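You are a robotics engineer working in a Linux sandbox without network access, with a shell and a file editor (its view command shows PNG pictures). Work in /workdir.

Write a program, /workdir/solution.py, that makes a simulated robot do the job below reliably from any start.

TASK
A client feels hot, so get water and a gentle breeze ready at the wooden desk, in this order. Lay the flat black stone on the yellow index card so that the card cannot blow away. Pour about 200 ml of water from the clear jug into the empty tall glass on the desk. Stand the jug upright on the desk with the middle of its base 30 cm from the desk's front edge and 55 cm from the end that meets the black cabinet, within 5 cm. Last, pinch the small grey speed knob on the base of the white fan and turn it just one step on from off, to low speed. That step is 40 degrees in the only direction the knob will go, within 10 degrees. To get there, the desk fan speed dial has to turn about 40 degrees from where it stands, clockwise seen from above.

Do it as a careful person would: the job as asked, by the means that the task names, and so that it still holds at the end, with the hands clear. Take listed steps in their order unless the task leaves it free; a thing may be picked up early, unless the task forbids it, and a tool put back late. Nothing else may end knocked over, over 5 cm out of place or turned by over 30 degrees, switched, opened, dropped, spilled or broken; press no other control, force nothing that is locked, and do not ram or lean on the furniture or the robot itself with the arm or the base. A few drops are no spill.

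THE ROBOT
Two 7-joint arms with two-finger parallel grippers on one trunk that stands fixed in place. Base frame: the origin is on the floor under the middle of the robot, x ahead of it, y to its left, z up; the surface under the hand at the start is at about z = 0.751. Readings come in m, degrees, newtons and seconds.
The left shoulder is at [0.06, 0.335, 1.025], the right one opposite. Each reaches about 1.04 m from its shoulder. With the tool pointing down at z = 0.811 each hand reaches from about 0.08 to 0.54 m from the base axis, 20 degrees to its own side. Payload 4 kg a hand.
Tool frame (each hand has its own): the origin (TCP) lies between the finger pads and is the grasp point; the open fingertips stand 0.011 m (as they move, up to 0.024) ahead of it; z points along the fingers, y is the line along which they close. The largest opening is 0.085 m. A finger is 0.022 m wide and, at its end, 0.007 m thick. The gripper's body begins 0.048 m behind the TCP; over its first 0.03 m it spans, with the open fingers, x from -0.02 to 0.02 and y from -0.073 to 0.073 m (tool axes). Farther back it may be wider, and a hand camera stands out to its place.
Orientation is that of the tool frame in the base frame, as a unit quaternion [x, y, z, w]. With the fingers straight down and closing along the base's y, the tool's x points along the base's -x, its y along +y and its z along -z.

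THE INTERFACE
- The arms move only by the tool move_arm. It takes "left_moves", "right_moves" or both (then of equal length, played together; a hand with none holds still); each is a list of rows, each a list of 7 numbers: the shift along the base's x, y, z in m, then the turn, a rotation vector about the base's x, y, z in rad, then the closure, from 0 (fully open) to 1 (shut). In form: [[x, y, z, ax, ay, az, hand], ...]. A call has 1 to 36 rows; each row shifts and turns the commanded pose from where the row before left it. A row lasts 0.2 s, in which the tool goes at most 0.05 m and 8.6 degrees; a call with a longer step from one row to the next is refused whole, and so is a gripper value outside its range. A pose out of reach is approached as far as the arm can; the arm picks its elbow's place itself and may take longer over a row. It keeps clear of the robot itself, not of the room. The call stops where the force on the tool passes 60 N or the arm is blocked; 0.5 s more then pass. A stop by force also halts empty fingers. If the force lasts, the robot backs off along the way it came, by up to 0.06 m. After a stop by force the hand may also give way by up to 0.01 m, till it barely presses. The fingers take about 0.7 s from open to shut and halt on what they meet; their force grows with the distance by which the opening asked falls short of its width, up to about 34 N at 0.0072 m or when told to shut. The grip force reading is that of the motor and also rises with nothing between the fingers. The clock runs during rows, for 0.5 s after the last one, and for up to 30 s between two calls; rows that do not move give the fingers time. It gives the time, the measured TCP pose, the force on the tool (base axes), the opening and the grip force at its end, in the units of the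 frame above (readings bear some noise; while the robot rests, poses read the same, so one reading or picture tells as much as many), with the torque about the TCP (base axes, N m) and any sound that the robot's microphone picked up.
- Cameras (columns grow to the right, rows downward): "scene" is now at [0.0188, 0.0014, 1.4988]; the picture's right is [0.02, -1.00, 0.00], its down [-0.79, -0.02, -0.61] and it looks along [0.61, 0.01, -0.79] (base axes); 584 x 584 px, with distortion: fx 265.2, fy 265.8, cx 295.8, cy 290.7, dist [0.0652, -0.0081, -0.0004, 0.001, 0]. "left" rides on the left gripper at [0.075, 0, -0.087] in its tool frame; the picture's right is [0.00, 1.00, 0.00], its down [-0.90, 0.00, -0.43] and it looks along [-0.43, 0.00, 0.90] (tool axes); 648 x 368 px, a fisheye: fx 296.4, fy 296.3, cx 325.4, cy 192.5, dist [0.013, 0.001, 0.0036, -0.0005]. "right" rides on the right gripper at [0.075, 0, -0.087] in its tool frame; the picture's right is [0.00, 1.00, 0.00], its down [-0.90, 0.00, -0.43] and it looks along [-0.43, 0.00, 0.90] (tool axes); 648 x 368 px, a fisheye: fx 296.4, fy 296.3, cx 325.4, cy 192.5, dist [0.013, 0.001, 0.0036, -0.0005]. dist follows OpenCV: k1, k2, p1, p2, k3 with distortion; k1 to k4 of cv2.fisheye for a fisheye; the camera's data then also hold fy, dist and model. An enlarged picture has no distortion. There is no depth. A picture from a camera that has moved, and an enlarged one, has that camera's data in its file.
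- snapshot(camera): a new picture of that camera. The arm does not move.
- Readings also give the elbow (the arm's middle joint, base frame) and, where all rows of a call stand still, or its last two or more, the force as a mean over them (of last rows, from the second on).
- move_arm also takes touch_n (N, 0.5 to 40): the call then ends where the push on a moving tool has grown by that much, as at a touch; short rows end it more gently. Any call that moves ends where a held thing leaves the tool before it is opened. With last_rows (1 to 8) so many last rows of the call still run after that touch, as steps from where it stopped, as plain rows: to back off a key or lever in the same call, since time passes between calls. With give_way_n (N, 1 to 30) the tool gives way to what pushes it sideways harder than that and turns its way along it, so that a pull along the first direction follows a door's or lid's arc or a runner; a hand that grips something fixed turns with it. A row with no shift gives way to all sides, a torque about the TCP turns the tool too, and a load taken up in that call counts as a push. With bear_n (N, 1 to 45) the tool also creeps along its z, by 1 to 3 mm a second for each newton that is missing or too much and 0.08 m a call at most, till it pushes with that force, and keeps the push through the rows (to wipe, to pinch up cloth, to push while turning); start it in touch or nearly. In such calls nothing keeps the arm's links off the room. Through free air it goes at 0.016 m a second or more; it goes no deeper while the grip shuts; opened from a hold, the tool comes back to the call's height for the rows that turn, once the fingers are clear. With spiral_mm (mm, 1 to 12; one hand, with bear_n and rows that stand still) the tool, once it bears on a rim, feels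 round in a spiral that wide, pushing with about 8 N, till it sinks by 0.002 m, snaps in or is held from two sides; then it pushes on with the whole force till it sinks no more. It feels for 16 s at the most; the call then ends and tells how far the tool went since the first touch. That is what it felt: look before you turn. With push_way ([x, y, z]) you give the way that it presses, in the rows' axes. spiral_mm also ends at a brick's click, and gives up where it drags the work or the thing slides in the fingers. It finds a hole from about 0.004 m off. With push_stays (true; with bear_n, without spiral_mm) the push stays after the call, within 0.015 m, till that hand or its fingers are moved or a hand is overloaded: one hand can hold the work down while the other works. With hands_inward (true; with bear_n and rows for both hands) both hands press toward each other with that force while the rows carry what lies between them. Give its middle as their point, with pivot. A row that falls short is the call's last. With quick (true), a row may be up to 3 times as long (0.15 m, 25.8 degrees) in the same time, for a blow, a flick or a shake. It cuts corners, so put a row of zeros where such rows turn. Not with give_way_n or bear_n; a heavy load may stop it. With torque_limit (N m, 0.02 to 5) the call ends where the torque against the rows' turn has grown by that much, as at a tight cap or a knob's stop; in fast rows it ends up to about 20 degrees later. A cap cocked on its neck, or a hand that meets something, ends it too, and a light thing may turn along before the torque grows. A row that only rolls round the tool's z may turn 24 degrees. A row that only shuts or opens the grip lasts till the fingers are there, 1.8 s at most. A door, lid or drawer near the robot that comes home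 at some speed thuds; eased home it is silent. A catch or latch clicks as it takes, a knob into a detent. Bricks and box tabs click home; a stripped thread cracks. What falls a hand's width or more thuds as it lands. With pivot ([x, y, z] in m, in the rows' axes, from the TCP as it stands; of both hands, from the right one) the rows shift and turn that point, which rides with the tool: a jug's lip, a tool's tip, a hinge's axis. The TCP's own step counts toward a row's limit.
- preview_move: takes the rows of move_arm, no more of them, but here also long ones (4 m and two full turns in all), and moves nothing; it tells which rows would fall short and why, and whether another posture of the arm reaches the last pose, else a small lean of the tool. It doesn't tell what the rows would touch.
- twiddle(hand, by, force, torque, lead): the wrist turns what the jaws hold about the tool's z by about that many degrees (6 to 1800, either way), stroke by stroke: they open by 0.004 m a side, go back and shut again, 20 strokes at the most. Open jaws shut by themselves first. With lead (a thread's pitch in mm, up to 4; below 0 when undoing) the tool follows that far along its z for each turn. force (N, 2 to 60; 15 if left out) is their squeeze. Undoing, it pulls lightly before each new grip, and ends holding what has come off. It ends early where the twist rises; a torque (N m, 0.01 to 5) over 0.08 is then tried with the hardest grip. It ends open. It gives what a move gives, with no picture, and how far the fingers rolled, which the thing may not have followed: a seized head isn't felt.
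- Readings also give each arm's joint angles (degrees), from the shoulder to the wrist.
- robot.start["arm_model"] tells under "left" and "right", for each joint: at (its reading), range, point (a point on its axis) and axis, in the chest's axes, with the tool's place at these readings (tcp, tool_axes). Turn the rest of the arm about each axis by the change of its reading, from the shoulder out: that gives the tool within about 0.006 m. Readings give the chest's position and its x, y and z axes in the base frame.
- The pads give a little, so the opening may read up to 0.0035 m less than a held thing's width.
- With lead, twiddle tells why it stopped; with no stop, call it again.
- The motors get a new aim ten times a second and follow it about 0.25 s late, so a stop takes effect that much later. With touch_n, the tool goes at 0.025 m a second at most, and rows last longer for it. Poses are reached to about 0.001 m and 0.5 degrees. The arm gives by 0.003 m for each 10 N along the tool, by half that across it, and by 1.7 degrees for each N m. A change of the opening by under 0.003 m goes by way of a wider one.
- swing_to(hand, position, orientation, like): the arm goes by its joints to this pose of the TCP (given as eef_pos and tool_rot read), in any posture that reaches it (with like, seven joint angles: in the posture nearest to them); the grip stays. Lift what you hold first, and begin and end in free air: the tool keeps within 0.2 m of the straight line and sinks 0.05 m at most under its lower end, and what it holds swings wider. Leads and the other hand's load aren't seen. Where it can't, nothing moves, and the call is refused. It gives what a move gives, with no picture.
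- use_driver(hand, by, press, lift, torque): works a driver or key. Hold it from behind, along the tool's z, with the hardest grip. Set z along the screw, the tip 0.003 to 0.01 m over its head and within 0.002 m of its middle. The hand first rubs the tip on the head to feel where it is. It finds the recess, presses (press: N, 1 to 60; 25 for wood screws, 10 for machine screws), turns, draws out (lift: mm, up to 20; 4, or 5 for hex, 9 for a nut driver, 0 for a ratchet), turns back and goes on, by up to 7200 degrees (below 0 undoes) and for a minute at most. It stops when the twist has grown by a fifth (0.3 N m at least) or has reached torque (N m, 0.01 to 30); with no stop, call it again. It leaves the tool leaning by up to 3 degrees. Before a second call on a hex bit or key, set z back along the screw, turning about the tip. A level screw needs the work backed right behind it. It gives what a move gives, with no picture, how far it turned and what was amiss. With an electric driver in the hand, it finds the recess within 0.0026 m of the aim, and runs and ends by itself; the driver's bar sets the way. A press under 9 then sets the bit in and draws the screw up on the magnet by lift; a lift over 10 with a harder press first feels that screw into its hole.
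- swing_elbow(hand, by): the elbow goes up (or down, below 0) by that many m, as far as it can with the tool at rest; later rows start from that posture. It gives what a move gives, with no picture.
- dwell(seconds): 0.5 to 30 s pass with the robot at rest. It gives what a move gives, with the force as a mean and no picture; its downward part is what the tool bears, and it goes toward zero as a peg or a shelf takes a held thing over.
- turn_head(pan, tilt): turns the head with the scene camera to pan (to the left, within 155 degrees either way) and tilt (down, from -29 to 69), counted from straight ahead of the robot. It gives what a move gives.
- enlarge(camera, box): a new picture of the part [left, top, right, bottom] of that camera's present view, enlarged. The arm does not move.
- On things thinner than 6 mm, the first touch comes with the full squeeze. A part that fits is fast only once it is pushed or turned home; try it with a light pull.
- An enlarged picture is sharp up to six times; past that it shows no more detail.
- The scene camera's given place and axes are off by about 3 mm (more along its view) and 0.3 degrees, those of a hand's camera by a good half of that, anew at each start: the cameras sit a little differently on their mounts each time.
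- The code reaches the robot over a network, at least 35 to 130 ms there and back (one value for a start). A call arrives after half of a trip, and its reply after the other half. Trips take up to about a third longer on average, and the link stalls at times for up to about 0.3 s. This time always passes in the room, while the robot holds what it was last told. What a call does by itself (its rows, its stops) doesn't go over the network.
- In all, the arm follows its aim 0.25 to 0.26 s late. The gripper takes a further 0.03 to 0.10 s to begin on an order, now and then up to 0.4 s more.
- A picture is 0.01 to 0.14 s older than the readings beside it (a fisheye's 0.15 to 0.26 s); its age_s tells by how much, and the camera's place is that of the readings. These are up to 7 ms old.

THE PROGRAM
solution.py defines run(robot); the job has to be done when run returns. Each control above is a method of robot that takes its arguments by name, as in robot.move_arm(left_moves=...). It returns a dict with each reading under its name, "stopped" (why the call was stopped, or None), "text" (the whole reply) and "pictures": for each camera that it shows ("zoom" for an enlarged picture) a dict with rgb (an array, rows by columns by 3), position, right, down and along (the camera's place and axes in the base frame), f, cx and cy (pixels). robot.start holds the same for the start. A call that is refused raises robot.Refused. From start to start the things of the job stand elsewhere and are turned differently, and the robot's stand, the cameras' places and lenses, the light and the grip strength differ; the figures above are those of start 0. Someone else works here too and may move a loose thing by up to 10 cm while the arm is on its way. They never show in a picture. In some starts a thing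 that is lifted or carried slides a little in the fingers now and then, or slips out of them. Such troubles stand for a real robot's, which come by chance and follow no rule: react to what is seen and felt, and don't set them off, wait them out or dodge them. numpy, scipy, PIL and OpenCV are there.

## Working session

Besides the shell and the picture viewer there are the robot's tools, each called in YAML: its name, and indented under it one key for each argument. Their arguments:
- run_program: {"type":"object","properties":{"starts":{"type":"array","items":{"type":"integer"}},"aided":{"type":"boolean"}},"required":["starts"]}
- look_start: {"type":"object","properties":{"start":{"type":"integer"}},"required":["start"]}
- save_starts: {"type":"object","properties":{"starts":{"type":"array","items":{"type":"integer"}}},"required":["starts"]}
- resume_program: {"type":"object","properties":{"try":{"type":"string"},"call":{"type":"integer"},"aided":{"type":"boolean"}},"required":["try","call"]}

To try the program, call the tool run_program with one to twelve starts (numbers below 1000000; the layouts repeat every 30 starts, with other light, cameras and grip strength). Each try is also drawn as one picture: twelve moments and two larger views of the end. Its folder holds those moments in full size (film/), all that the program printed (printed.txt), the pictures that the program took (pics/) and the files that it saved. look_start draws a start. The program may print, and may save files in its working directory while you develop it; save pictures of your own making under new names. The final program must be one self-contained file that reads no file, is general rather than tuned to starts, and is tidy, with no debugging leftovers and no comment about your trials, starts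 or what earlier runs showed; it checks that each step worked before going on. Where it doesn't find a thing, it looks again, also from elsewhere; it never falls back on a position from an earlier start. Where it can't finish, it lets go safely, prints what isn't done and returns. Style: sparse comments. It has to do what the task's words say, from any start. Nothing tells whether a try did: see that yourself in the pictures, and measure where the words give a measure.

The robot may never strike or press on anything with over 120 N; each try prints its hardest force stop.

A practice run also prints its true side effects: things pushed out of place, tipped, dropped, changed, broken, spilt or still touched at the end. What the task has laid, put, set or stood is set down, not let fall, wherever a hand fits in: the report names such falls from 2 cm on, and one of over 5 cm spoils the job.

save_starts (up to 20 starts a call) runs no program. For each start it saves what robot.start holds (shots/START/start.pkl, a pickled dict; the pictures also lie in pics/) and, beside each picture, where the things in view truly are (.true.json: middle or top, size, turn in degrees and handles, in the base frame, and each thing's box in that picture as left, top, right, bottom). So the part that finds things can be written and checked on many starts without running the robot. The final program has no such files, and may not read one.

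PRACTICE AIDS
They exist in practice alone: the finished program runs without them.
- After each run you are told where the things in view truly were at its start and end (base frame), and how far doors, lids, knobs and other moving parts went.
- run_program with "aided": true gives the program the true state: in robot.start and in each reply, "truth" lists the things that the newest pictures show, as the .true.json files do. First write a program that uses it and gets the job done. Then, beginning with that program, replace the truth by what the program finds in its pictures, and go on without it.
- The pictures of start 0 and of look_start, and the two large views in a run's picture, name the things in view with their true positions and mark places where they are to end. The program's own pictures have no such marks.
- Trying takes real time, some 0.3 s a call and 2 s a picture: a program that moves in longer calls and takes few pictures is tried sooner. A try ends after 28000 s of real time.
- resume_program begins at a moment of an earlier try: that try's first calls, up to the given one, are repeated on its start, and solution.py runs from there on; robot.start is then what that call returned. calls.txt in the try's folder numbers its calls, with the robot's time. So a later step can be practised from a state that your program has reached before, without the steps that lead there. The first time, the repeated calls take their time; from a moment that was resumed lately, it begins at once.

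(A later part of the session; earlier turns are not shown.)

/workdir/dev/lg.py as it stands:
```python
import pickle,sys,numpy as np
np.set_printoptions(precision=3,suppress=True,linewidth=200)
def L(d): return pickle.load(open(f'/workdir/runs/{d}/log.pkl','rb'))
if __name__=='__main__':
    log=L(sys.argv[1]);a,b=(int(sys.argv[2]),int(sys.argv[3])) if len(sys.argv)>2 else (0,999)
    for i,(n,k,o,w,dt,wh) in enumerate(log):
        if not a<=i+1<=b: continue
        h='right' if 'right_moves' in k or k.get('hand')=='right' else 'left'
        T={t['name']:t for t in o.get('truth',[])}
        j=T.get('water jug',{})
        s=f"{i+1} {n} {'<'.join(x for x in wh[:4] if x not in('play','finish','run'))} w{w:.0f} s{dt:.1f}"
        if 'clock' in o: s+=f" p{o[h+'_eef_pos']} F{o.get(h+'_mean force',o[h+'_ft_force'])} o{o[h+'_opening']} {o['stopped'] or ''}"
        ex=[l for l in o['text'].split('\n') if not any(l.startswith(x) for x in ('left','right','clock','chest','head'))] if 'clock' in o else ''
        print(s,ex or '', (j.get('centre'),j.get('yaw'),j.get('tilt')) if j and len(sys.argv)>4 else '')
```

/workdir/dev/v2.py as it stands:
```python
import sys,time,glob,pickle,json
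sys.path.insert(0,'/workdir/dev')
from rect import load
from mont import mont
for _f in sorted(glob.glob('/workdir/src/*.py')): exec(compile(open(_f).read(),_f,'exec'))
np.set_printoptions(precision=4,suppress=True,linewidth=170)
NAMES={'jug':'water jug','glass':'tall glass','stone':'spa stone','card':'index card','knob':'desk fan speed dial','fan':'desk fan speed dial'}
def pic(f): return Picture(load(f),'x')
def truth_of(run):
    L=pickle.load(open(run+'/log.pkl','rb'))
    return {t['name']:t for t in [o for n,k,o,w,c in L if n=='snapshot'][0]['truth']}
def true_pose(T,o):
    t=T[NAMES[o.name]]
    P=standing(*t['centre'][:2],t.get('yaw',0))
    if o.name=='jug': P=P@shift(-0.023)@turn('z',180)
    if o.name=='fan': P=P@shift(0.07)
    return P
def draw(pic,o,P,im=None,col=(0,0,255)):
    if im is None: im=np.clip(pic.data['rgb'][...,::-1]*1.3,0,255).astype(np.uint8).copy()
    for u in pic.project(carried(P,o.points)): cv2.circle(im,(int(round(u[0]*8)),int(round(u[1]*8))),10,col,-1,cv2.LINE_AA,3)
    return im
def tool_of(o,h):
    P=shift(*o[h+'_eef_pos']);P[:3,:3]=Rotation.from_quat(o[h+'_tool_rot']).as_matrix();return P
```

```bash
cd /workdir/dev; for r in 007_start11 008_start11; do echo $r; grep -n "" ../runs/$r/calls.txt | head -5; cat ../runs/$r/printed.txt | head -60 | cut -c1-220; done; ls
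```

```text
007_start11
Traceback (most recent call last):
  File "solution.py", line 8, in run
    b.last=robot.move_arm(left_moves=[[0,0.02,0,0,0,0.26,0]]*12,right_moves=[[0,-0.025,0,0,0,-0.26,0]]*12);b.cmd={k:b.pose(k) for k in b.cmd}
           ~~~~~~~~~~~~~~^^^^^^^^^^^^^^^^^^^^^^^^^^^^^^^^^^^^^^^^^^^^^^^^^^^^^^^^^^^^^^^^^^^^^^^^^^^^^^^^^
  File "/workdir/dev/lib0.py", line 75, in g
    t=time.time();o=f(**k)
                    ~^^^^^
Refused: row 1 steps farther than a row can; nothing moved
008_start11
1:1 5.6 s move_arm
2:2 5.7 s snapshot
3:3 8.7 s move_arm
4:4 11.4 s move_arm
5:5 11.6 s snapshot
park None p [0.3541, 0.3686, 1.1935] F [-0.4, 0.8, 0.0] T [0.04, 0.01, -0.01] o 0.0849 0.0 q [5.3, -2.1, 12.3, 81.5, 0.6, 100.5, 8.2] el [0.0464, 0.336, 1.4452] | [0.968, 0.071, 0.856] -15.0 0 [[1.046, 0.05, 0.885]] []
park None p [0.3538, -0.4291, 1.175] F [0.4, -0.2, 0.0] T [0.01, 0.02, 0.0] o 0.0851 0.0 q [5.0, -0.9, 23.4, 83.7, 0.4, 97.2, 19.4] el [0.0573, -0.3371, 1.4428] | [0.968, 0.071, 0.856] -15.0 0 [[1.046, 0.05, 0.885]] []
via None p [0.6506, 0.1197, 1.0991] F [0.6, 0.2, 0.6] T [0.02, 0.02, -0.02] o 0.0322 0.1 q [22.3, 15.8, 1.2, 95.1, 8.2, 24.4, -11.4] el [0.17, 0.2931, 1.4272] | [0.968, 0.071, 0.856] -15.0 0 [[1.046, 0.05, 0.885]] []
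pre None p [0.9329, 0.0289, 1.0047] F [0.0, 0.5, 1.0] T [0.03, 0.06, -0.02] o 0.0322 0.0 q [19.9, 69.6, 0.9, 10.8, 2.3, 54.5, -4.6] el [0.432, 0.2016, 1.1687] | [0.968, 0.071, 0.856] -15.0 0 [[1.046, 0.05, 0.885]] []
at None p [0.9332, 0.0285, 0.9479] F [0.7, -0.7, 2.8] T [0.1, 0.1, -0.03] o 0.0324 0.5 q [20.1, 68.1, 1.1, 24.8, 2.8, 42.1, -5.4] el [0.4282, 0.2, 1.1811] | [0.968, 0.071, 0.856] -15.0 0 [[1.046, 0.05, 0.885]] []
shut None p [0.9349, 0.0344, 0.9484] F [1.96, 2.77, 3.36] T [0.35, 0.2, -0.17] o 0.0129 30.0 | [0.968, 0.071, 0.856] -14.0 0 [[1.046, 0.052, 0.885]] []
up None p [0.9337, 0.0342, 0.9486] F [3.2, 2.7, -4.0] T [0.39, -0.05, -0.31] o 0.0127 29.8 | [0.967, 0.071, 0.856] -15.0 0 [[1.045, 0.051, 0.885]] []
up None p [0.9317, 0.0339, 0.9489] F [4.8, 2.3, -4.3] T [0.43, -0.02, -0.26] o 0.0115 29.4 | [0.966, 0.07, 0.857] -15.0 0 [[1.044, 0.049, 0.886]] []
carry None p [0.7792, 0.0096, 0.9557] F [0.1, -1.2, -12.7] T [-0.38, 0.34, -0.03] o 0.0096 30.4 q [30.6, 44.8, 7.6, 72.2, 5.8, 20.6, -16.0] el [0.3175, 0.1833, 1.326] | [0.82, 0.039, 0.862] -16.0 5 [[0.895, 0.02, 0.897]]
carry None p [0.5797, 0.0079, 0.9744] F [0.3, 0.5, -15.6] T [-0.59, -0.09, -0.05] o 0.0079 29.7 q [78.5, 52.2, 55.5, 72.9, 3.0, 60.6, -81.3] el [0.1346, 0.0032, 1.2769] | [0.589, 0.058, 0.876] 35.0 10 [[0.65, 0.105, 0.91
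down None p [0.5832, 0.004, 0.9627] F [3.5, -3.8, 11.5] T [-0.65, 0.45, 0.09] o 0.0076 30.3 | [0.592, 0.057, 0.866] 34.0 9 [[0.653, 0.102, 0.905]] []
open None p [0.5843, 0.0002, 0.9657] F [0.99, -1.82, -4.02] T [0.01, 0.03, -0.07] o 0.0331 1.6 | [0.604, 0.05, 0.856] 24.0 0 [[0.678, 0.083, 0.885]] []
off None p [0.5795, 0.008, 1.0355] F [-0.1, -0.6, 0.0] T [-0.01, 0.02, 0.03] o 0.0325 0.1 q [77.8, 48.5, 56.1, 67.1, 5.2, 67.9, -78.0] el [0.1357, 0.0202, 1.3025] | [0.604, 0.049, 0.856] 23.0 0 [[0.678, 0.08, 0.885]] []
via0 None p [0.5, 0.2514, 1.1177] F [0.6, 0.0, 0.3] T [0.03, -0.01, -0.01] o 0.0384 0.0 q [102.5, 15.1, 80.2, 104.7, 30.4, 54.8, -78.1] el [0.0423, 0.2148, 1.428] | [0.604, 0.049, 0.856] 23.0 0 [[0.678, 0.08, 0.885]] []
via None p [0.6444, 0.1664, 1.0444] F [-0.2, -0.2, -0.5] T [-0.03, 0.01, 0.0] o 0.0384 0.1 q [-49.6, 64.4, -76.9, 91.6, -8.5, 33.1, 73.8] el [0.2974, 0.6257, 1.2111] | [0.604, 0.049, 0.856] 23.0 0 [[0.678, 0.08, 0.885]] 
pre None p [0.6437, 0.1672, 0.9156] F [0.2, -0.2, 0.8] T [0.03, 0.0, -0.01] o 0.0384 0.1 q [-48.8, 78.8, -72.3, 95.1, -2.7, 25.4, 83.0] el [0.3258, 0.6461, 1.1115] | [0.604, 0.049, 0.856] 23.0 0 [[0.678, 0.08, 0.885]] []
at None p [0.6768, 0.0776, 0.8791] F [-0.5, -1.0, 0.0] T [0.03, 0.01, 0.0] o 0.0384 0.0 | [0.604, 0.049, 0.856] 23.0 0 [[0.678, 0.08, 0.885]] []
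shut None p [0.6769, 0.0776, 0.8799] F [0.19, -0.1, 0.02] T [-0.11, 0.21, 0.02] o 0.0149 29.7 | [0.604, 0.049, 0.856] 23.0 0 [[0.678, 0.08, 0.885]] []
up None p [0.6759, 0.0781, 0.9418] F [0.6, -0.2, -14.9] T [0.39, -1.14, -0.03] o 0.02 30.3 | [0.61, 0.054, 0.899] 22.0 14 [[0.677, 0.08, 0.946]] []
dwell None p [0.676, 0.0782, 0.9417] F [-0.03, -0.02, -15.22] T [0.42, -1.15, -0.01] o 0.02 30.0 | [0.61, 0.054, 0.899] 22.0 14 [[0.677, 0.08, 0.946]] []
t20 None p [0.6302, -0.0405, 0.9815] F [-0.3, 0.2, -14.9] T [0.29, -0.62, 0.02] o 0.02 29.6 q [-19.3, 61.1, -67.7, 111.3, -10.0, -28.2, 77.6] el [0.4006, 0.462, 1.2336] | [0.587, -0.067, 0.918] 34.0 34 [[0.629, -0.039, 0
t45 None p [0.5898, -0.0677, 1.0185] F [-0.4, -0.2, -14.9] T [0.21, -0.33, 0.0] o 0.0152 29.4 q [-6.3, 48.4, -58.6, 119.3, -12.2, -47.1, 86.0] el [0.3664, 0.3734, 1.3077] | [0.561, -0.088, 0.943] 38.0 46 [[0.588, -0.067,
dwell None p [0.5898, -0.0678, 1.0186] F [-0.01, -0.05, -15.2] T [0.22, -0.3, 0.01] o 0.0152 29.9 | [0.561, -0.089, 0.944] 38.0 46 [[0.588, -0.067, 1.021]] []
t52 None p [0.5759, -0.0779, 1.0233] F [0.5, 0.7, -15.7] T [0.19, -0.17, 0.03] o 0.0149 29.6 | [0.554, -0.097, 0.944] 39.0 50 [[0.577, -0.078, 1.024]] []
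  dwell None p [0.5762, -0.0775, 1.0232] F [-0.13, 0.04, -15.19] T [0.18, -0.22, 0.03] o 0.0149 30.6 | [0.554, -0.096, 0.944] 39.0 50 [[0.577, -0.078, 1.024]] []
t55 None p [0.5732, -0.0794, 1.0337] F [-0.6, -0.1, -15.6] T [0.15, -0.15, 0.0] o 0.0149 29.7 | [0.554, -0.096, 0.953] 40.0 53 [[0.574, -0.08, 1.035]] []
  dwell None p [0.5728, -0.0796, 1.0338] F [0.2, 0.08, -15.26] T [0.17, -0.11, -0.01] o 0.0149 30.2 | [0.554, -0.097, 0.953] 40.0 53 [[0.574, -0.08, 1.035]] []
t58 None p [0.5682, -0.0826, 1.0416] F [0.2, 0.1, -15.1] T [0.12, -0.08, -0.05] o 0.0149 29.7 | [0.553, -0.097, 0.96] 40.0 56 [[0.569, -0.083, 1.043]] []
  dwell None p [0.5682, -0.0826, 1.0412] F [0.02, -0.1, -15.25] T [0.09, -0.05, 0.02] o 0.0149 30.4 | [0.553, -0.097, 0.96] 40.0 56 [[0.569, -0.083, 1.042]] []
t61 None p [0.5644, -0.0855, 1.0491] F [0.2, -0.1, -14.1] T [0.03, 0.0, -0.03] o 0.0149 29.9 | [0.552, -0.098, 0.966] 41.0 59 [[0.565, -0.086, 1.05]] []
  dwell None p [0.5643, -0.0851, 1.0492] F [-0.09, 0.08, -15.23] T [0.03, -0.01, 0.02] o 0.0149 30.2 | [0.552, -0.097, 0.966] 41.0 59 [[0.565, -0.086, 1.05]] []
t64 None p [0.5595, -0.0892, 1.0572] F [0.0, 0.0, -14.7] T [0.02, 0.04, 0.0] o 0.0149 30.2 | [0.551, -0.099, 0.974] 41.0 62 [[0.56, -0.09, 1.058]] []
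  dwell None p [0.5593, -0.0893, 1.057] F [-0.06, 0.16, -15.22] T [-0.01, 0.06, -0.02] o 0.0149 29.7 | [0.551, -0.099, 0.974] 41.0 62 [[0.56, -0.09, 1.058]] []
t67 None p [0.5549, -0.0928, 1.064] F [0.3, -0.4, -15.6] T [-0.03, 0.13, 0.0] o 0.0149 29.9 | [0.549, -0.1, 0.98] 41.0 64 [[0.555, -0.093, 1.065]] []
  dwell None p [0.5547, -0.0927, 1.0642] F [0.0, -0.08, -15.21] T [-0.03, 0.11, -0.05] o 0.0149 30.3 | [0.549, -0.1, 0.98] 41.0 64 [[0.555, -0.093, 1.065]] []
t70 None p [0.5492, -0.0965, 1.0717] F [1.0, 0.0, -14.0] T [-0.04, 0.17, -0.02] o 0.0149 30.1 | [0.547, -0.102, 0.987] 43.0 67 [[0.55, -0.097, 1.073]] []
  dwell None p [0.5492, -0.0966, 1.0717] F [0.03, 0.07, -14.83] T [-0.1, 0.17, 0.02] o 0.0149 29.7 | [0.547, -0.101, 0.987] 42.0 67 [[0.55, -0.097, 1.072]] []
  dwell None p [0.5492, -0.0966, 1.0718] F [-0.16, 0.08, -14.72] T [-0.05, 0.17, 0.0] o 0.0149 29.8 | [0.547, -0.101, 0.987] 42.0 67 [[0.55, -0.097, 1.073]] []
t73 None p [0.544, -0.1005, 1.0775] F [1.3, -0.2, -14.4] T [-0.12, 0.23, 0.0] o 0.0149 29.8 | [0.546, -0.103, 0.993] 44.0 70 [[0.544, -0.101, 1.079]] []
  dwell None p [0.5442, -0.1002, 1.0774] F [-0.05, 0.09, -14.14] T [-0.12, 0.19, 0.0] o 0.0149 30.2 | [0.546, -0.103, 0.993] 44.0 70 [[0.545, -0.101, 1.078]] []
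  dwell None p [0.5441, -0.1002, 1.0775] F [0.11, -0.13, -13.95] T [-0.11, 0.21, -0.01] o 0.0149 29.7 | [0.546, -0.103, 0.993] 44.0 70 [[0.545, -0.101, 1.079]] []
t76 None p [0.5378, -0.1044, 1.0849] F [0.2, 0.0, -14.4] T [-0.15, 0.23, -0.01] o 0.0149 29.9 | [0.543, -0.105, 1.001] 45.0 73 [[0.538, -0.105, 1.086]] []
  dwell None p [0.5379, -0.1043, 1.0851] F [0.02, -0.12, -13.24] T [-0.12, 0.27, 0.0] o 0.0149 29.8 | [0.543, -0.104, 1.001] 45.0 73 [[0.538, -0.105, 1.086]] []
  dwell None p [0.5379, -0.1043, 1.0852] F [-0.07, -0.04, -12.97] T [-0.15, 0.27, 0.0] o 0.0149 30.0 | [0.543, -0.104, 1.001] 45.0 73 [[0.538, -0.105, 1.086]] []
end None p [0.5379, -0.1043, 1.0852] F [-0.07, -0.04, -12.97] T [-0.15, 0.27, 0.0] o 0.0149 30.0 q [13.2, 36.6, -48.2, 123.0, -22.9, -62.7, 105.2] el [0.3026, 0.2799, 1.365] | [0.543, -0.104, 1.001] 45.0 73 [[0.538, -0.1
{'name': 'tall glass', 'centre': [0.431, -0.177, 0.83], 'size': [0.069, 0.068, 0.158], 'yaw': 12.0, 'tilt': 0, 'foot_top_z': [0.751, 0.909]} {'name': 'water jug', 'centre': [0.543, -0.104, 1.001], 'size': [0.175, 0.119, 
t45 None p [0.5896, -0.0674, 1.0181] F [0.2, 0.9, -12.0] T [0.26, -0.33, -0.03] o 0.0149 30.2 q [-6.4, 48.7, -58.7, 119.5, -11.9, -47.4, 86.0] el [0.369, 0.373, 1.3088] | [0.56, -0.092, 0.943] 39.0 43 [[0.59, -0.068, 1.0
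dwell None p [0.5897, -0.0674, 1.0182] F [-0.01, 0.05, -12.98] T [0.25, -0.31, 0.0] o 0.0149 30.2 | [0.56, -0.092, 0.943] 39.0 43 [[0.59, -0.068, 1.019]] []
t20 None p [0.6314, -0.0392, 0.9795] F [-0.7, 0.0, -12.6] T [0.55, -0.71, -0.01] o 0.0159 29.8 q [-19.0, 60.7, -66.4, 111.5, -7.1, -28.9, 75.1] el [0.4014, 0.4568, 1.238] | [0.583, -0.078, 0.923] 39.0 23 [[0.633, -0.039,
up None p [0.6776, 0.0784, 0.94] F [-0.1, 0.1, -13.0] T [0.4, -0.94, 0.03] o 0.0191 29.8 | [0.611, 0.05, 0.897] 25.0 12 [[0.679, 0.078, 0.94]] []
down None p [0.6769, 0.0789, 0.9107] F [0.6, 0.3, -12.4] T [0.44, -0.95, 0.01] o 0.0191 30.0 | [0.611, 0.05, 0.869] 25.0 12 [[0.679, 0.079, 0.911]] []
down None p [0.6789, 0.0808, 0.8988] F [2.9, 3.6, -3.3] T [0.11, -0.5, -0.08] o 0.0173 30.1 | [0.61, 0.048, 0.864] 27.0 7 [[0.681, 0.08, 0.9]] []
down None p [0.6791, 0.0805, 0.8898] F [2.4, 4.3, -1.3] T [-0.09, -0.56, -0.01] o 0.0154 29.7 | [0.609, 0.046, 0.86] 27.0 4 [[0.681, 0.08, 0.891]] []
open None p [0.6793, 0.0803, 0.8893] F [0.1, -0.13, -2.49] T [-0.01, 0.01, 0.02] o 0.0384 0.2 | [0.611, 0.049, 0.856] 22.0 0 [[0.685, 0.079, 0.885]] []
off None p [0.6445, 0.1665, 0.9144] F [0.2, 0.4, -0.9] T [0.0, 0.01, 0.0] o 0.0384 0.0 | [0.611, 0.049, 0.856] 22.0 0 [[0.685, 0.079, 0.885]] []
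__pycache__
a.png
b.png
build.sh
cal.py
chk.py
d1.py
d2.py
d3.py
d4.py
d5.py
footer.py
g.py
inhand.py
kin.py
lg.py
lib0.py
m0.png
m1.png
mm.py
mock.py
mock0.py
mont.py
pourfit.py
rect.py
slip.py
t2.py
t3.py
tm.py
tq.py
truth.py
v1.py
v2.pygrep: ../runs/007_start11/calls.txt: No such file or directory
```

```bash
cd /workdir/dev; python lg.py 011_start64 58 72 1 | cut -c1-250;  python lg.py 011_start73 66 74 1 | cut -c1-250; python inhand.py 010_start41 010_start38 010_start30 | grep -v "tilt_by\|fill" | cut -c1-170 | head -80
```

```text
58 move_arm go<hover<take w3 s2.4 p[0.831, 0.0361, 1.0133] F[-0.2, -0.2, 0.1] o0.0362   ([0.928, 0.061, 0.856], -19.0, 0)
59 snapshot snapshot<hover<take<move_jug w3 s0.0  ([0.928, 0.061, 0.856], -19.0, 0)
60 move_arm go<hover<take w2 s1.4 p[0.8317, 0.0293, 1.0124] F[-0.7, 0.4, 0.2] o0.0362   ([0.928, 0.061, 0.856], -19.0, 0)
61 move_arm go<feel_to<take w9 s5.0 p[0.9005, 0.0241, 0.9461] F[1.4, 1.5, 2.3] o0.0362 stopped in row 14 (left hand): the force on the tool changed by as much as was asked; the commanded pose now lies on the row's line, as far along as the tool got [
62 move_arm open<pinch<take w3 s1.1 p[0.9003, 0.0266, 0.948] F[2.34, 3.0, 3.25] o0.0118   ([0.925, 0.064, 0.856], -15.0, 0)
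63 move_arm go<take<move_jug w12 s5.8 p[0.7081, 0.0191, 0.9483] F[4.0, -0.2, -3.0] o0.0052   ([0.784, 0.049, 0.88], -20.0, 31)
64 move_arm go<take<move_jug w4 s1.9 p[0.7057, 0.0201, 0.9833] F[0.4, -0.2, -13.8] o0.0052   ([0.78, 0.056, 0.915], -21.0, 29)
65 move_arm open<holds<take w3 s1.6 p[0.7061, 0.0191, 0.985] F[0.19, -0.08, -15.04] o0.0059   ([0.781, 0.056, 0.918], -21.0, 30)
66 move_arm go<carry<move_jug w17 s7.7 p[0.6329, 0.1521, 0.9868] F[0.6, -0.9, -15.0] o0.0059   ([0.636, 0.234, 0.918], 40.0, 29)
67 move_arm go<set_down<move_jug w7 s3.3 p[0.6346, 0.1512, 0.9477] F[0.5, 0.4, -15.0] o0.0059 stopped in row 14 (left hand): the force on the tool changed by as much as was asked; the commanded pose now lies on the row's line, as far along as the too
68 move_arm go<set_down<move_jug w3 s1.7 p[0.6325, 0.1563, 0.9501] F[-1.8, 0.7, -8.3] o0.0051   ([0.638, 0.236, 0.879], 42.0, 28)
69 move_arm go<set_down<move_jug w2 s1.0 p[0.6324, 0.1551, 0.9497] F[-1.6, -0.6, -2.3] o0.0051   ([0.638, 0.235, 0.879], 42.0, 28)
70 move_arm open<let_go<set_down w6 s2.4 p[0.6325, 0.1547, 0.9526] F[0.54, 1.12, -0.32] o0.0359   ([0.65, 0.244, 0.876], 39.0, 21)
71 move_arm go<let_go<set_down w30 s3.1 p[0.5938, 0.0982, 1.0149] F[-0.1, 0.0, 0.0] o0.0359   ([0.682, 0.275, 0.856], 36.0, 0)
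72 move_arm go<park<clear w15 s1.4 p[0.5737, 0.1176, 1.0789] F[0.0, 0.3, 0.6] o0.0359   ([0.682, 0.275, 0.856], 36.0, 0)
66 snapshot snapshot<hover<take<move_jug w2 s0.0  ([0.708, 0.089, 0.856], -132.0, 0)
67 move_arm go<hover<take w2 s1.4 p[0.6387, 0.1095, 1.0134] F[-0.9, 0.3, 0.5] o0.036   ([0.708, 0.089, 0.856], -132.0, 0)
68 move_arm go<feel_to<take w8 s5.0 p[0.6957, 0.1449, 0.949] F[2.4, 0.3, 1.9] o0.0365 stopped in row 14 (left hand): the force on the tool changed by as much as was asked; the commanded pose now lies on the row's line, as far along as the tool got ["
69 move_arm open<pinch<take w3 s1.2 p[0.6952, 0.1418, 0.9511] F[2.87, -1.85, 4.02] o0.0099   ([0.702, 0.087, 0.857], -137.0, 1)
70 move_arm go<take<move_jug w3 s1.1 p[0.6963, 0.1417, 0.951] F[1.4, -3.6, 1.6] o0.0099   ([0.703, 0.087, 0.857], -137.0, 1)
71 move_arm go<take<move_jug w6 s2.1 p[0.695, 0.1472, 0.9835] F[0.1, 1.4, -14.5] o0.0103   ([0.71, 0.107, 0.878], -133.0, 10)
72 move_arm open<holds<take w4 s1.6 p[0.6958, 0.1454, 0.9847] F[0.1, 0.12, -15.01] o0.0103   ([0.71, 0.105, 0.879], -133.0, 10)
73 move_arm go<carry<move_jug w16 s8.7 p[0.6444, 0.017, 0.9871] F[-0.5, 0.3, -14.2] o0.0109   ([0.604, 0.006, 0.881], 133.0, 10)
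74 move_arm go<carry<move_jug w7 s3.1 p[0.6391, 0.0043, 0.986] F[0.2, -0.4, -16.1] o0.0109   ([0.597, -0.001, 0.879], 124.0, 10)
010_start41
  49 pinch      o9.0 tool-rot [0. 0. 0.] tcp in jug [ 26.  37. 197.] lean fwd/side [-0. -0.] foot -0 F0.6 T [ 0.48 -0.12  0.14] g40.6
  50 take       o8.1 tool-rot [-1.  1. -1.] tcp in jug [ 26.  38. 197.] lean fwd/side [-1.  4.] foot -0 F-15.4 T [-0.42 -0.14 -0.47] g40.7
  51 take       o9.0 tool-rot [-4.  2. -2.] tcp in jug [ 27.  37. 198.] lean fwd/side [ 3. -3.] foot 44 F-15.0 T [-0.59 -0.15 -0.61] g41.3
  52 carry      o9.0 tool-rot [-4.  3. -3.] tcp in jug [ 26.  38. 199.] lean fwd/side [ 4. -2.] foot 42 F-14.7 T [-0.58 -0.23 -0.54] g40.3
  53 set_down   o9.0 tool-rot [-4.  2. -3.] tcp in jug [ 27.  37. 199.] lean fwd/side [ 4. -2.] foot -0 F-10.3 T [-0.59 -0.13 -0.6 ] g40.8
  54 set_down   o7.5 tool-rot [-3.  3.  1.] tcp in jug [ 26.  38. 199.] lean fwd/side [2. 1.] foot 0 F-6.3 T [-0.01 -0.45  0.1 ] g40.4
  55 set_down   o7.5 tool-rot [-3.  3.  1.] tcp in jug [ 26.  38. 198.] lean fwd/side [2. 1.] foot 0 F-2.7 T [ 0.03 -0.5   0.14] g41.0
  70 pinch      o14.7 tool-rot [0. 0. 0.] tcp in jug [-102.   -0.  130.] lean fwd/side [0. 0.] foot -0 F0.1 T [ 0.11  0.1  -0.19] g41.4
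  71 take       o15.4 tool-rot [ 0. -0.  1.] tcp in jug [-102.    0.  131.] lean fwd/side [ 2. -0.] foot 0 F-11.2 T [ 0.27 -0.01  0.73] g40.9
  72 take       o20.1 tool-rot [ 6. -2. 11.] tcp in jug [-102.   -1.  132.] lean fwd/side [ 0. -2.] foot 41 F-16.1 T [ 0.49 -0.01  1.38] g40.3
  79 dose       o14.8 tool-rot [ 5. -3. -1.] tcp in jug [-102.   -1.  131.] lean fwd/side [61. -0.] foot 81 F-14.3 T [0.01 0.01 0.05] g40.8
  85 dose       o14.8 tool-rot [ 5. -3. -2.] tcp in jug [-103.   -1.  131.] lean fwd/side [66. -0.] foot 98 F-15.2 T [-0.04  0.   -0.11] g40.7
  91 dose       o14.8 tool-rot [ 5. -3. -2.] tcp in jug [-103.   -1.  131.] lean fwd/side [70. -0.] foot 114 F-14.8 T [-0.05  0.04 -0.17] g40.8
 103 carry      o17.3 tool-rot [ 8. -5.  7.] tcp in jug [-102.   -1.  131.] lean fwd/side [-3. -6.] foot 44 F-13.1 T [ 0.47 -0.    1.23] g40.8
 104 set_down   o17.3 tool-rot [ 8. -5.  7.] tcp in jug [-102.   -1.  131.] lean fwd/side [-4. -6.] foot -1 F-10.8 T [0.38 0.11 1.11] g40.8
 105 set_down   o14.7 tool-rot [ 2. -3. -0.] tcp in jug [-102.   -1.  131.] lean fwd/side [-0. -3.] foot -1 F-5.4 T [-0.17  0.16  0.26] g40.9
 106 set_down   o14.7 tool-rot [-2. -1.  2.] tcp in jug [-102.   -1.  130.] lean fwd/side [0. 0.] foot -0 F-2.9 T [-0.09  0.12  0.2 ] g40.4
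010_start38
  51 pinch      o14.9 tool-rot [0. 0. 0.] tcp in jug [-101.    3.  129.] lean fwd/side [0. 0.] foot -0 F0.6 T [ 0.05  0.07 -0.18] g30.1
  52 take       o16.0 tool-rot [6. 2. 1.] tcp in jug [-102.    4.  130.] lean fwd/side [4. 2.] foot -1 F-11.3 T [0.44 0.12 0.72] g29.2
  53 take       o23.0 tool-rot [ 7. -6. 18.] tcp in jug [-101.    4.  131.] lean fwd/side [ 7. -6.] foot 25 F-16.1 T [0.41 0.14 1.27] g29.7
  61 dose       o14.6 tool-rot [ 3. -8. -6.] tcp in jug [-102.    4.  135.] lean fwd/side [60.  1.] foot 80 F-15.1 T [ 0.04  0.02 -0.04] g30.4
  67 dose       o14.6 tool-rot [ 3. -7. -6.] tcp in jug [-102.    4.  135.] lean fwd/side [65.  1.] foot 92 F-15.3 T [-0.03  0.01 -0.15] g30.0
  73 dose       o14.6 tool-rot [ 3. -6. -6.] tcp in jug [-102.    5.  134.] lean fwd/side [70.  2.] foot 108 F-14.3 T [ 0.02  0.05 -0.25] g30.2
  85 carry      o21.6 tool-rot [  8. -12.  11.] tcp in jug [-101.    1.  137.] lean fwd/side [  1. -13.] foot 25 F-12.5 T [0.4  0.11 1.15] g29.6
  86 set_down   o21.6 tool-rot [  9. -12.  11.] tcp in jug [-102.    2.  136.] lean fwd/side [  1. -13.] foot -1 F-14.2 T [0.35 0.07 1.2 ] g29.7
  87 set_down   o16.9 tool-rot [  5. -13.   2.] tcp in jug [-102.    1.  136.] lean fwd/side [  3. -14.] foot -2 F-6.8 T [-0.    0.03  0.51] g29.6
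  88 set_down   o16.4 tool-rot [  5. -14.   2.] tcp in jug [-102.    2.  135.] lean fwd/side [  3. -14.] foot -2 F-3.3 T [0.02 0.01 0.47] g29.5
010_start30
  50 pinch      o8.6 tool-rot [0. 0. 0.] tcp in jug [-25.  36. 192.] lean fwd/side [ 0. -0.] foot -0 F1.0 T [-0.14 -0.05 -0.13] g31.6
  51 take       o7.3 tool-rot [-0. -0.  0.] tcp in jug [-30.  34. 203.] lean fwd/side [0. 0.] foot -0 F2.2 T [ 0.03 -0.01 -0.18] g31.3
  52 take       o7.7 tool-rot [ 3. -0.  5.] tcp in jug [-30.  35. 203.] lean fwd/side [-2. -2.] foot 29 F-14.5 T [ 0.66 -0.02  0.37] g32.0
  53 carry      o7.7 tool-rot [3. 1. 6.] tcp in jug [-29.  37. 202.] lean fwd/side [-3. -1.] foot 31 F-15.0 T [ 0.6  -0.06  0.33] g31.4
  54 carry      o7.9 tool-rot [6. 2. 6.] tcp in jug [-31.  36. 209.] lean fwd/side [-1.  1.] foot 24 F-14.9 T [ 0.58 -0.02  0.33] g32.1
  55 set_down   o7.9 tool-rot [7. 2. 6.] tcp in jug [-30.  37. 209.] lean fwd/side [-1.  1.] foot -0 F-14.7 T [ 0.57 -0.07  0.31] g31.9
  56 set_down   o5.8 tool-rot [ 2.  2. -0.] tcp in jug [-28.  35. 209.] lean fwd/side [-1.  2.] foot 0 F-11.4 T [ 0.09 -0.3  -0.02] g31.1
  57 set_down   o5.8 tool-rot [ 2.  2. -0.] tcp in jug [-29.  36. 210.] lean fwd/side [-1.  2.] foot -1 F-5.4 T [-0.07 -0.38  0.  ] g31.1
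  58 set_down   o5.8 tool-rot [ 2.  2. -0.] tcp in jug [-29.  36. 210.] lean fwd/side [-1.  2.] foot -1 F0.2 T [-0.04 -0.4  -0.01] g31.6
  73 pinch      o15.1 tool-rot [0. 0. 0.] tcp in jug [-102.    6.  130.] lean fwd/side [ 0. -0.] foot -0 F-0.2 T [ 0.03 -0.04  0.15] g31.6
  74 take       o15.8 tool-rot [ 1. -1.  1.] tcp in jug [-102.    6.  130.] lean fwd/side [ 3. -1.] foot 0 F-11.7 T [0.27 0.02 0.73] g31.5
  75 take       o24.3 tool-rot [ 1. -4. 15.] tcp in jug [-101.    7.  136.] lean fwd/side [ 1. -3.] foot 32 F-15.8 T [0.39 0.19 1.34] g31.6
  85 dose       o14.8 tool-rot [ 1. -2. -9.] tcp in jug [-102.    5.  138.] lean fwd/side [62. -0.] foot 87 F-14.3 T [-0.01  0.02 -0.14] g31.9
  91 dose       o14.8 tool-rot [ 2. -2. -9.] tcp in jug [-102.    6.  138.] lean fwd/side [67. -0.] foot 98 F-16.2 T [-0.01  0.05 -0.28] g32.3
  97 dose       o14.5 tool-rot [ 1. -0. -9.] tcp in jug [-102.    6.  138.] lean fwd/side [72.  0.] foot 115 F-13.3 T [-0.05  0.05 -0.32] g31.6
  99 dose       o14.8 tool-rot [ 1. -0. -8.] tcp in jug [-102.    6.  137.] lean fwd/side [73.  0.] foot 116 F-12.8 T [-0.04  0.02 -0.3 ] g32.2
 101 dose       o14.8 tool-rot [ 1. -0. -8.] tcp in jug [-102.    6.  137.] lean fwd/side [65.  1.] foot 97 F-13.2 T [ 0.02  0.05 -0.15] g32.0
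 106 carry      o22.4 tool-rot [ 5. -4. 12.] tcp in jug [-101.    8.  135.] lean fwd/side [ 0. -4.] foot 35 F-13.3 T [0.38 0.1  1.15] g29.9
 107 set_down   o22.8 tool-rot [ 5. -4. 11.] tcp in jug [-101.    8.  135.] lean fwd/side [-1. -4.] foot -0 F-11.6 T [0.32 0.09 1.04] g29.6
 108 set_down   o18.4 tool-rot [-2. -1.  3.] tcp in jug [-101.    9.  134.] lean fwd/side [ 1. -1.] foot 1 F-8.1 T [0.02 0.08 0.44] g28.4
 109 set_down   o17.9 tool-rot [-3. -0.  4.] tcp in jug [-102.    8.  133.] lean fwd/side [1. 1.] foot -0 F-6.5 T [0.05 0.12 0.43] g28.4
 110 set_down   o17.9 tool-rot [-2. -1.  3.] tcp in jug [-102.    8.  133.] lean fwd/side [ 0. -1.] foot -0 F-4.7 T [0.02 0.11 0.34] g28.9
 111 set_down   o17.6 tool-rot [-3. -1.  3.] tcp in jug [-103.    9.  133.] lean fwd/side [ 0. -0.] foot -0 F-1.7 T [-0.04  0.06  0.25] g27.9
```

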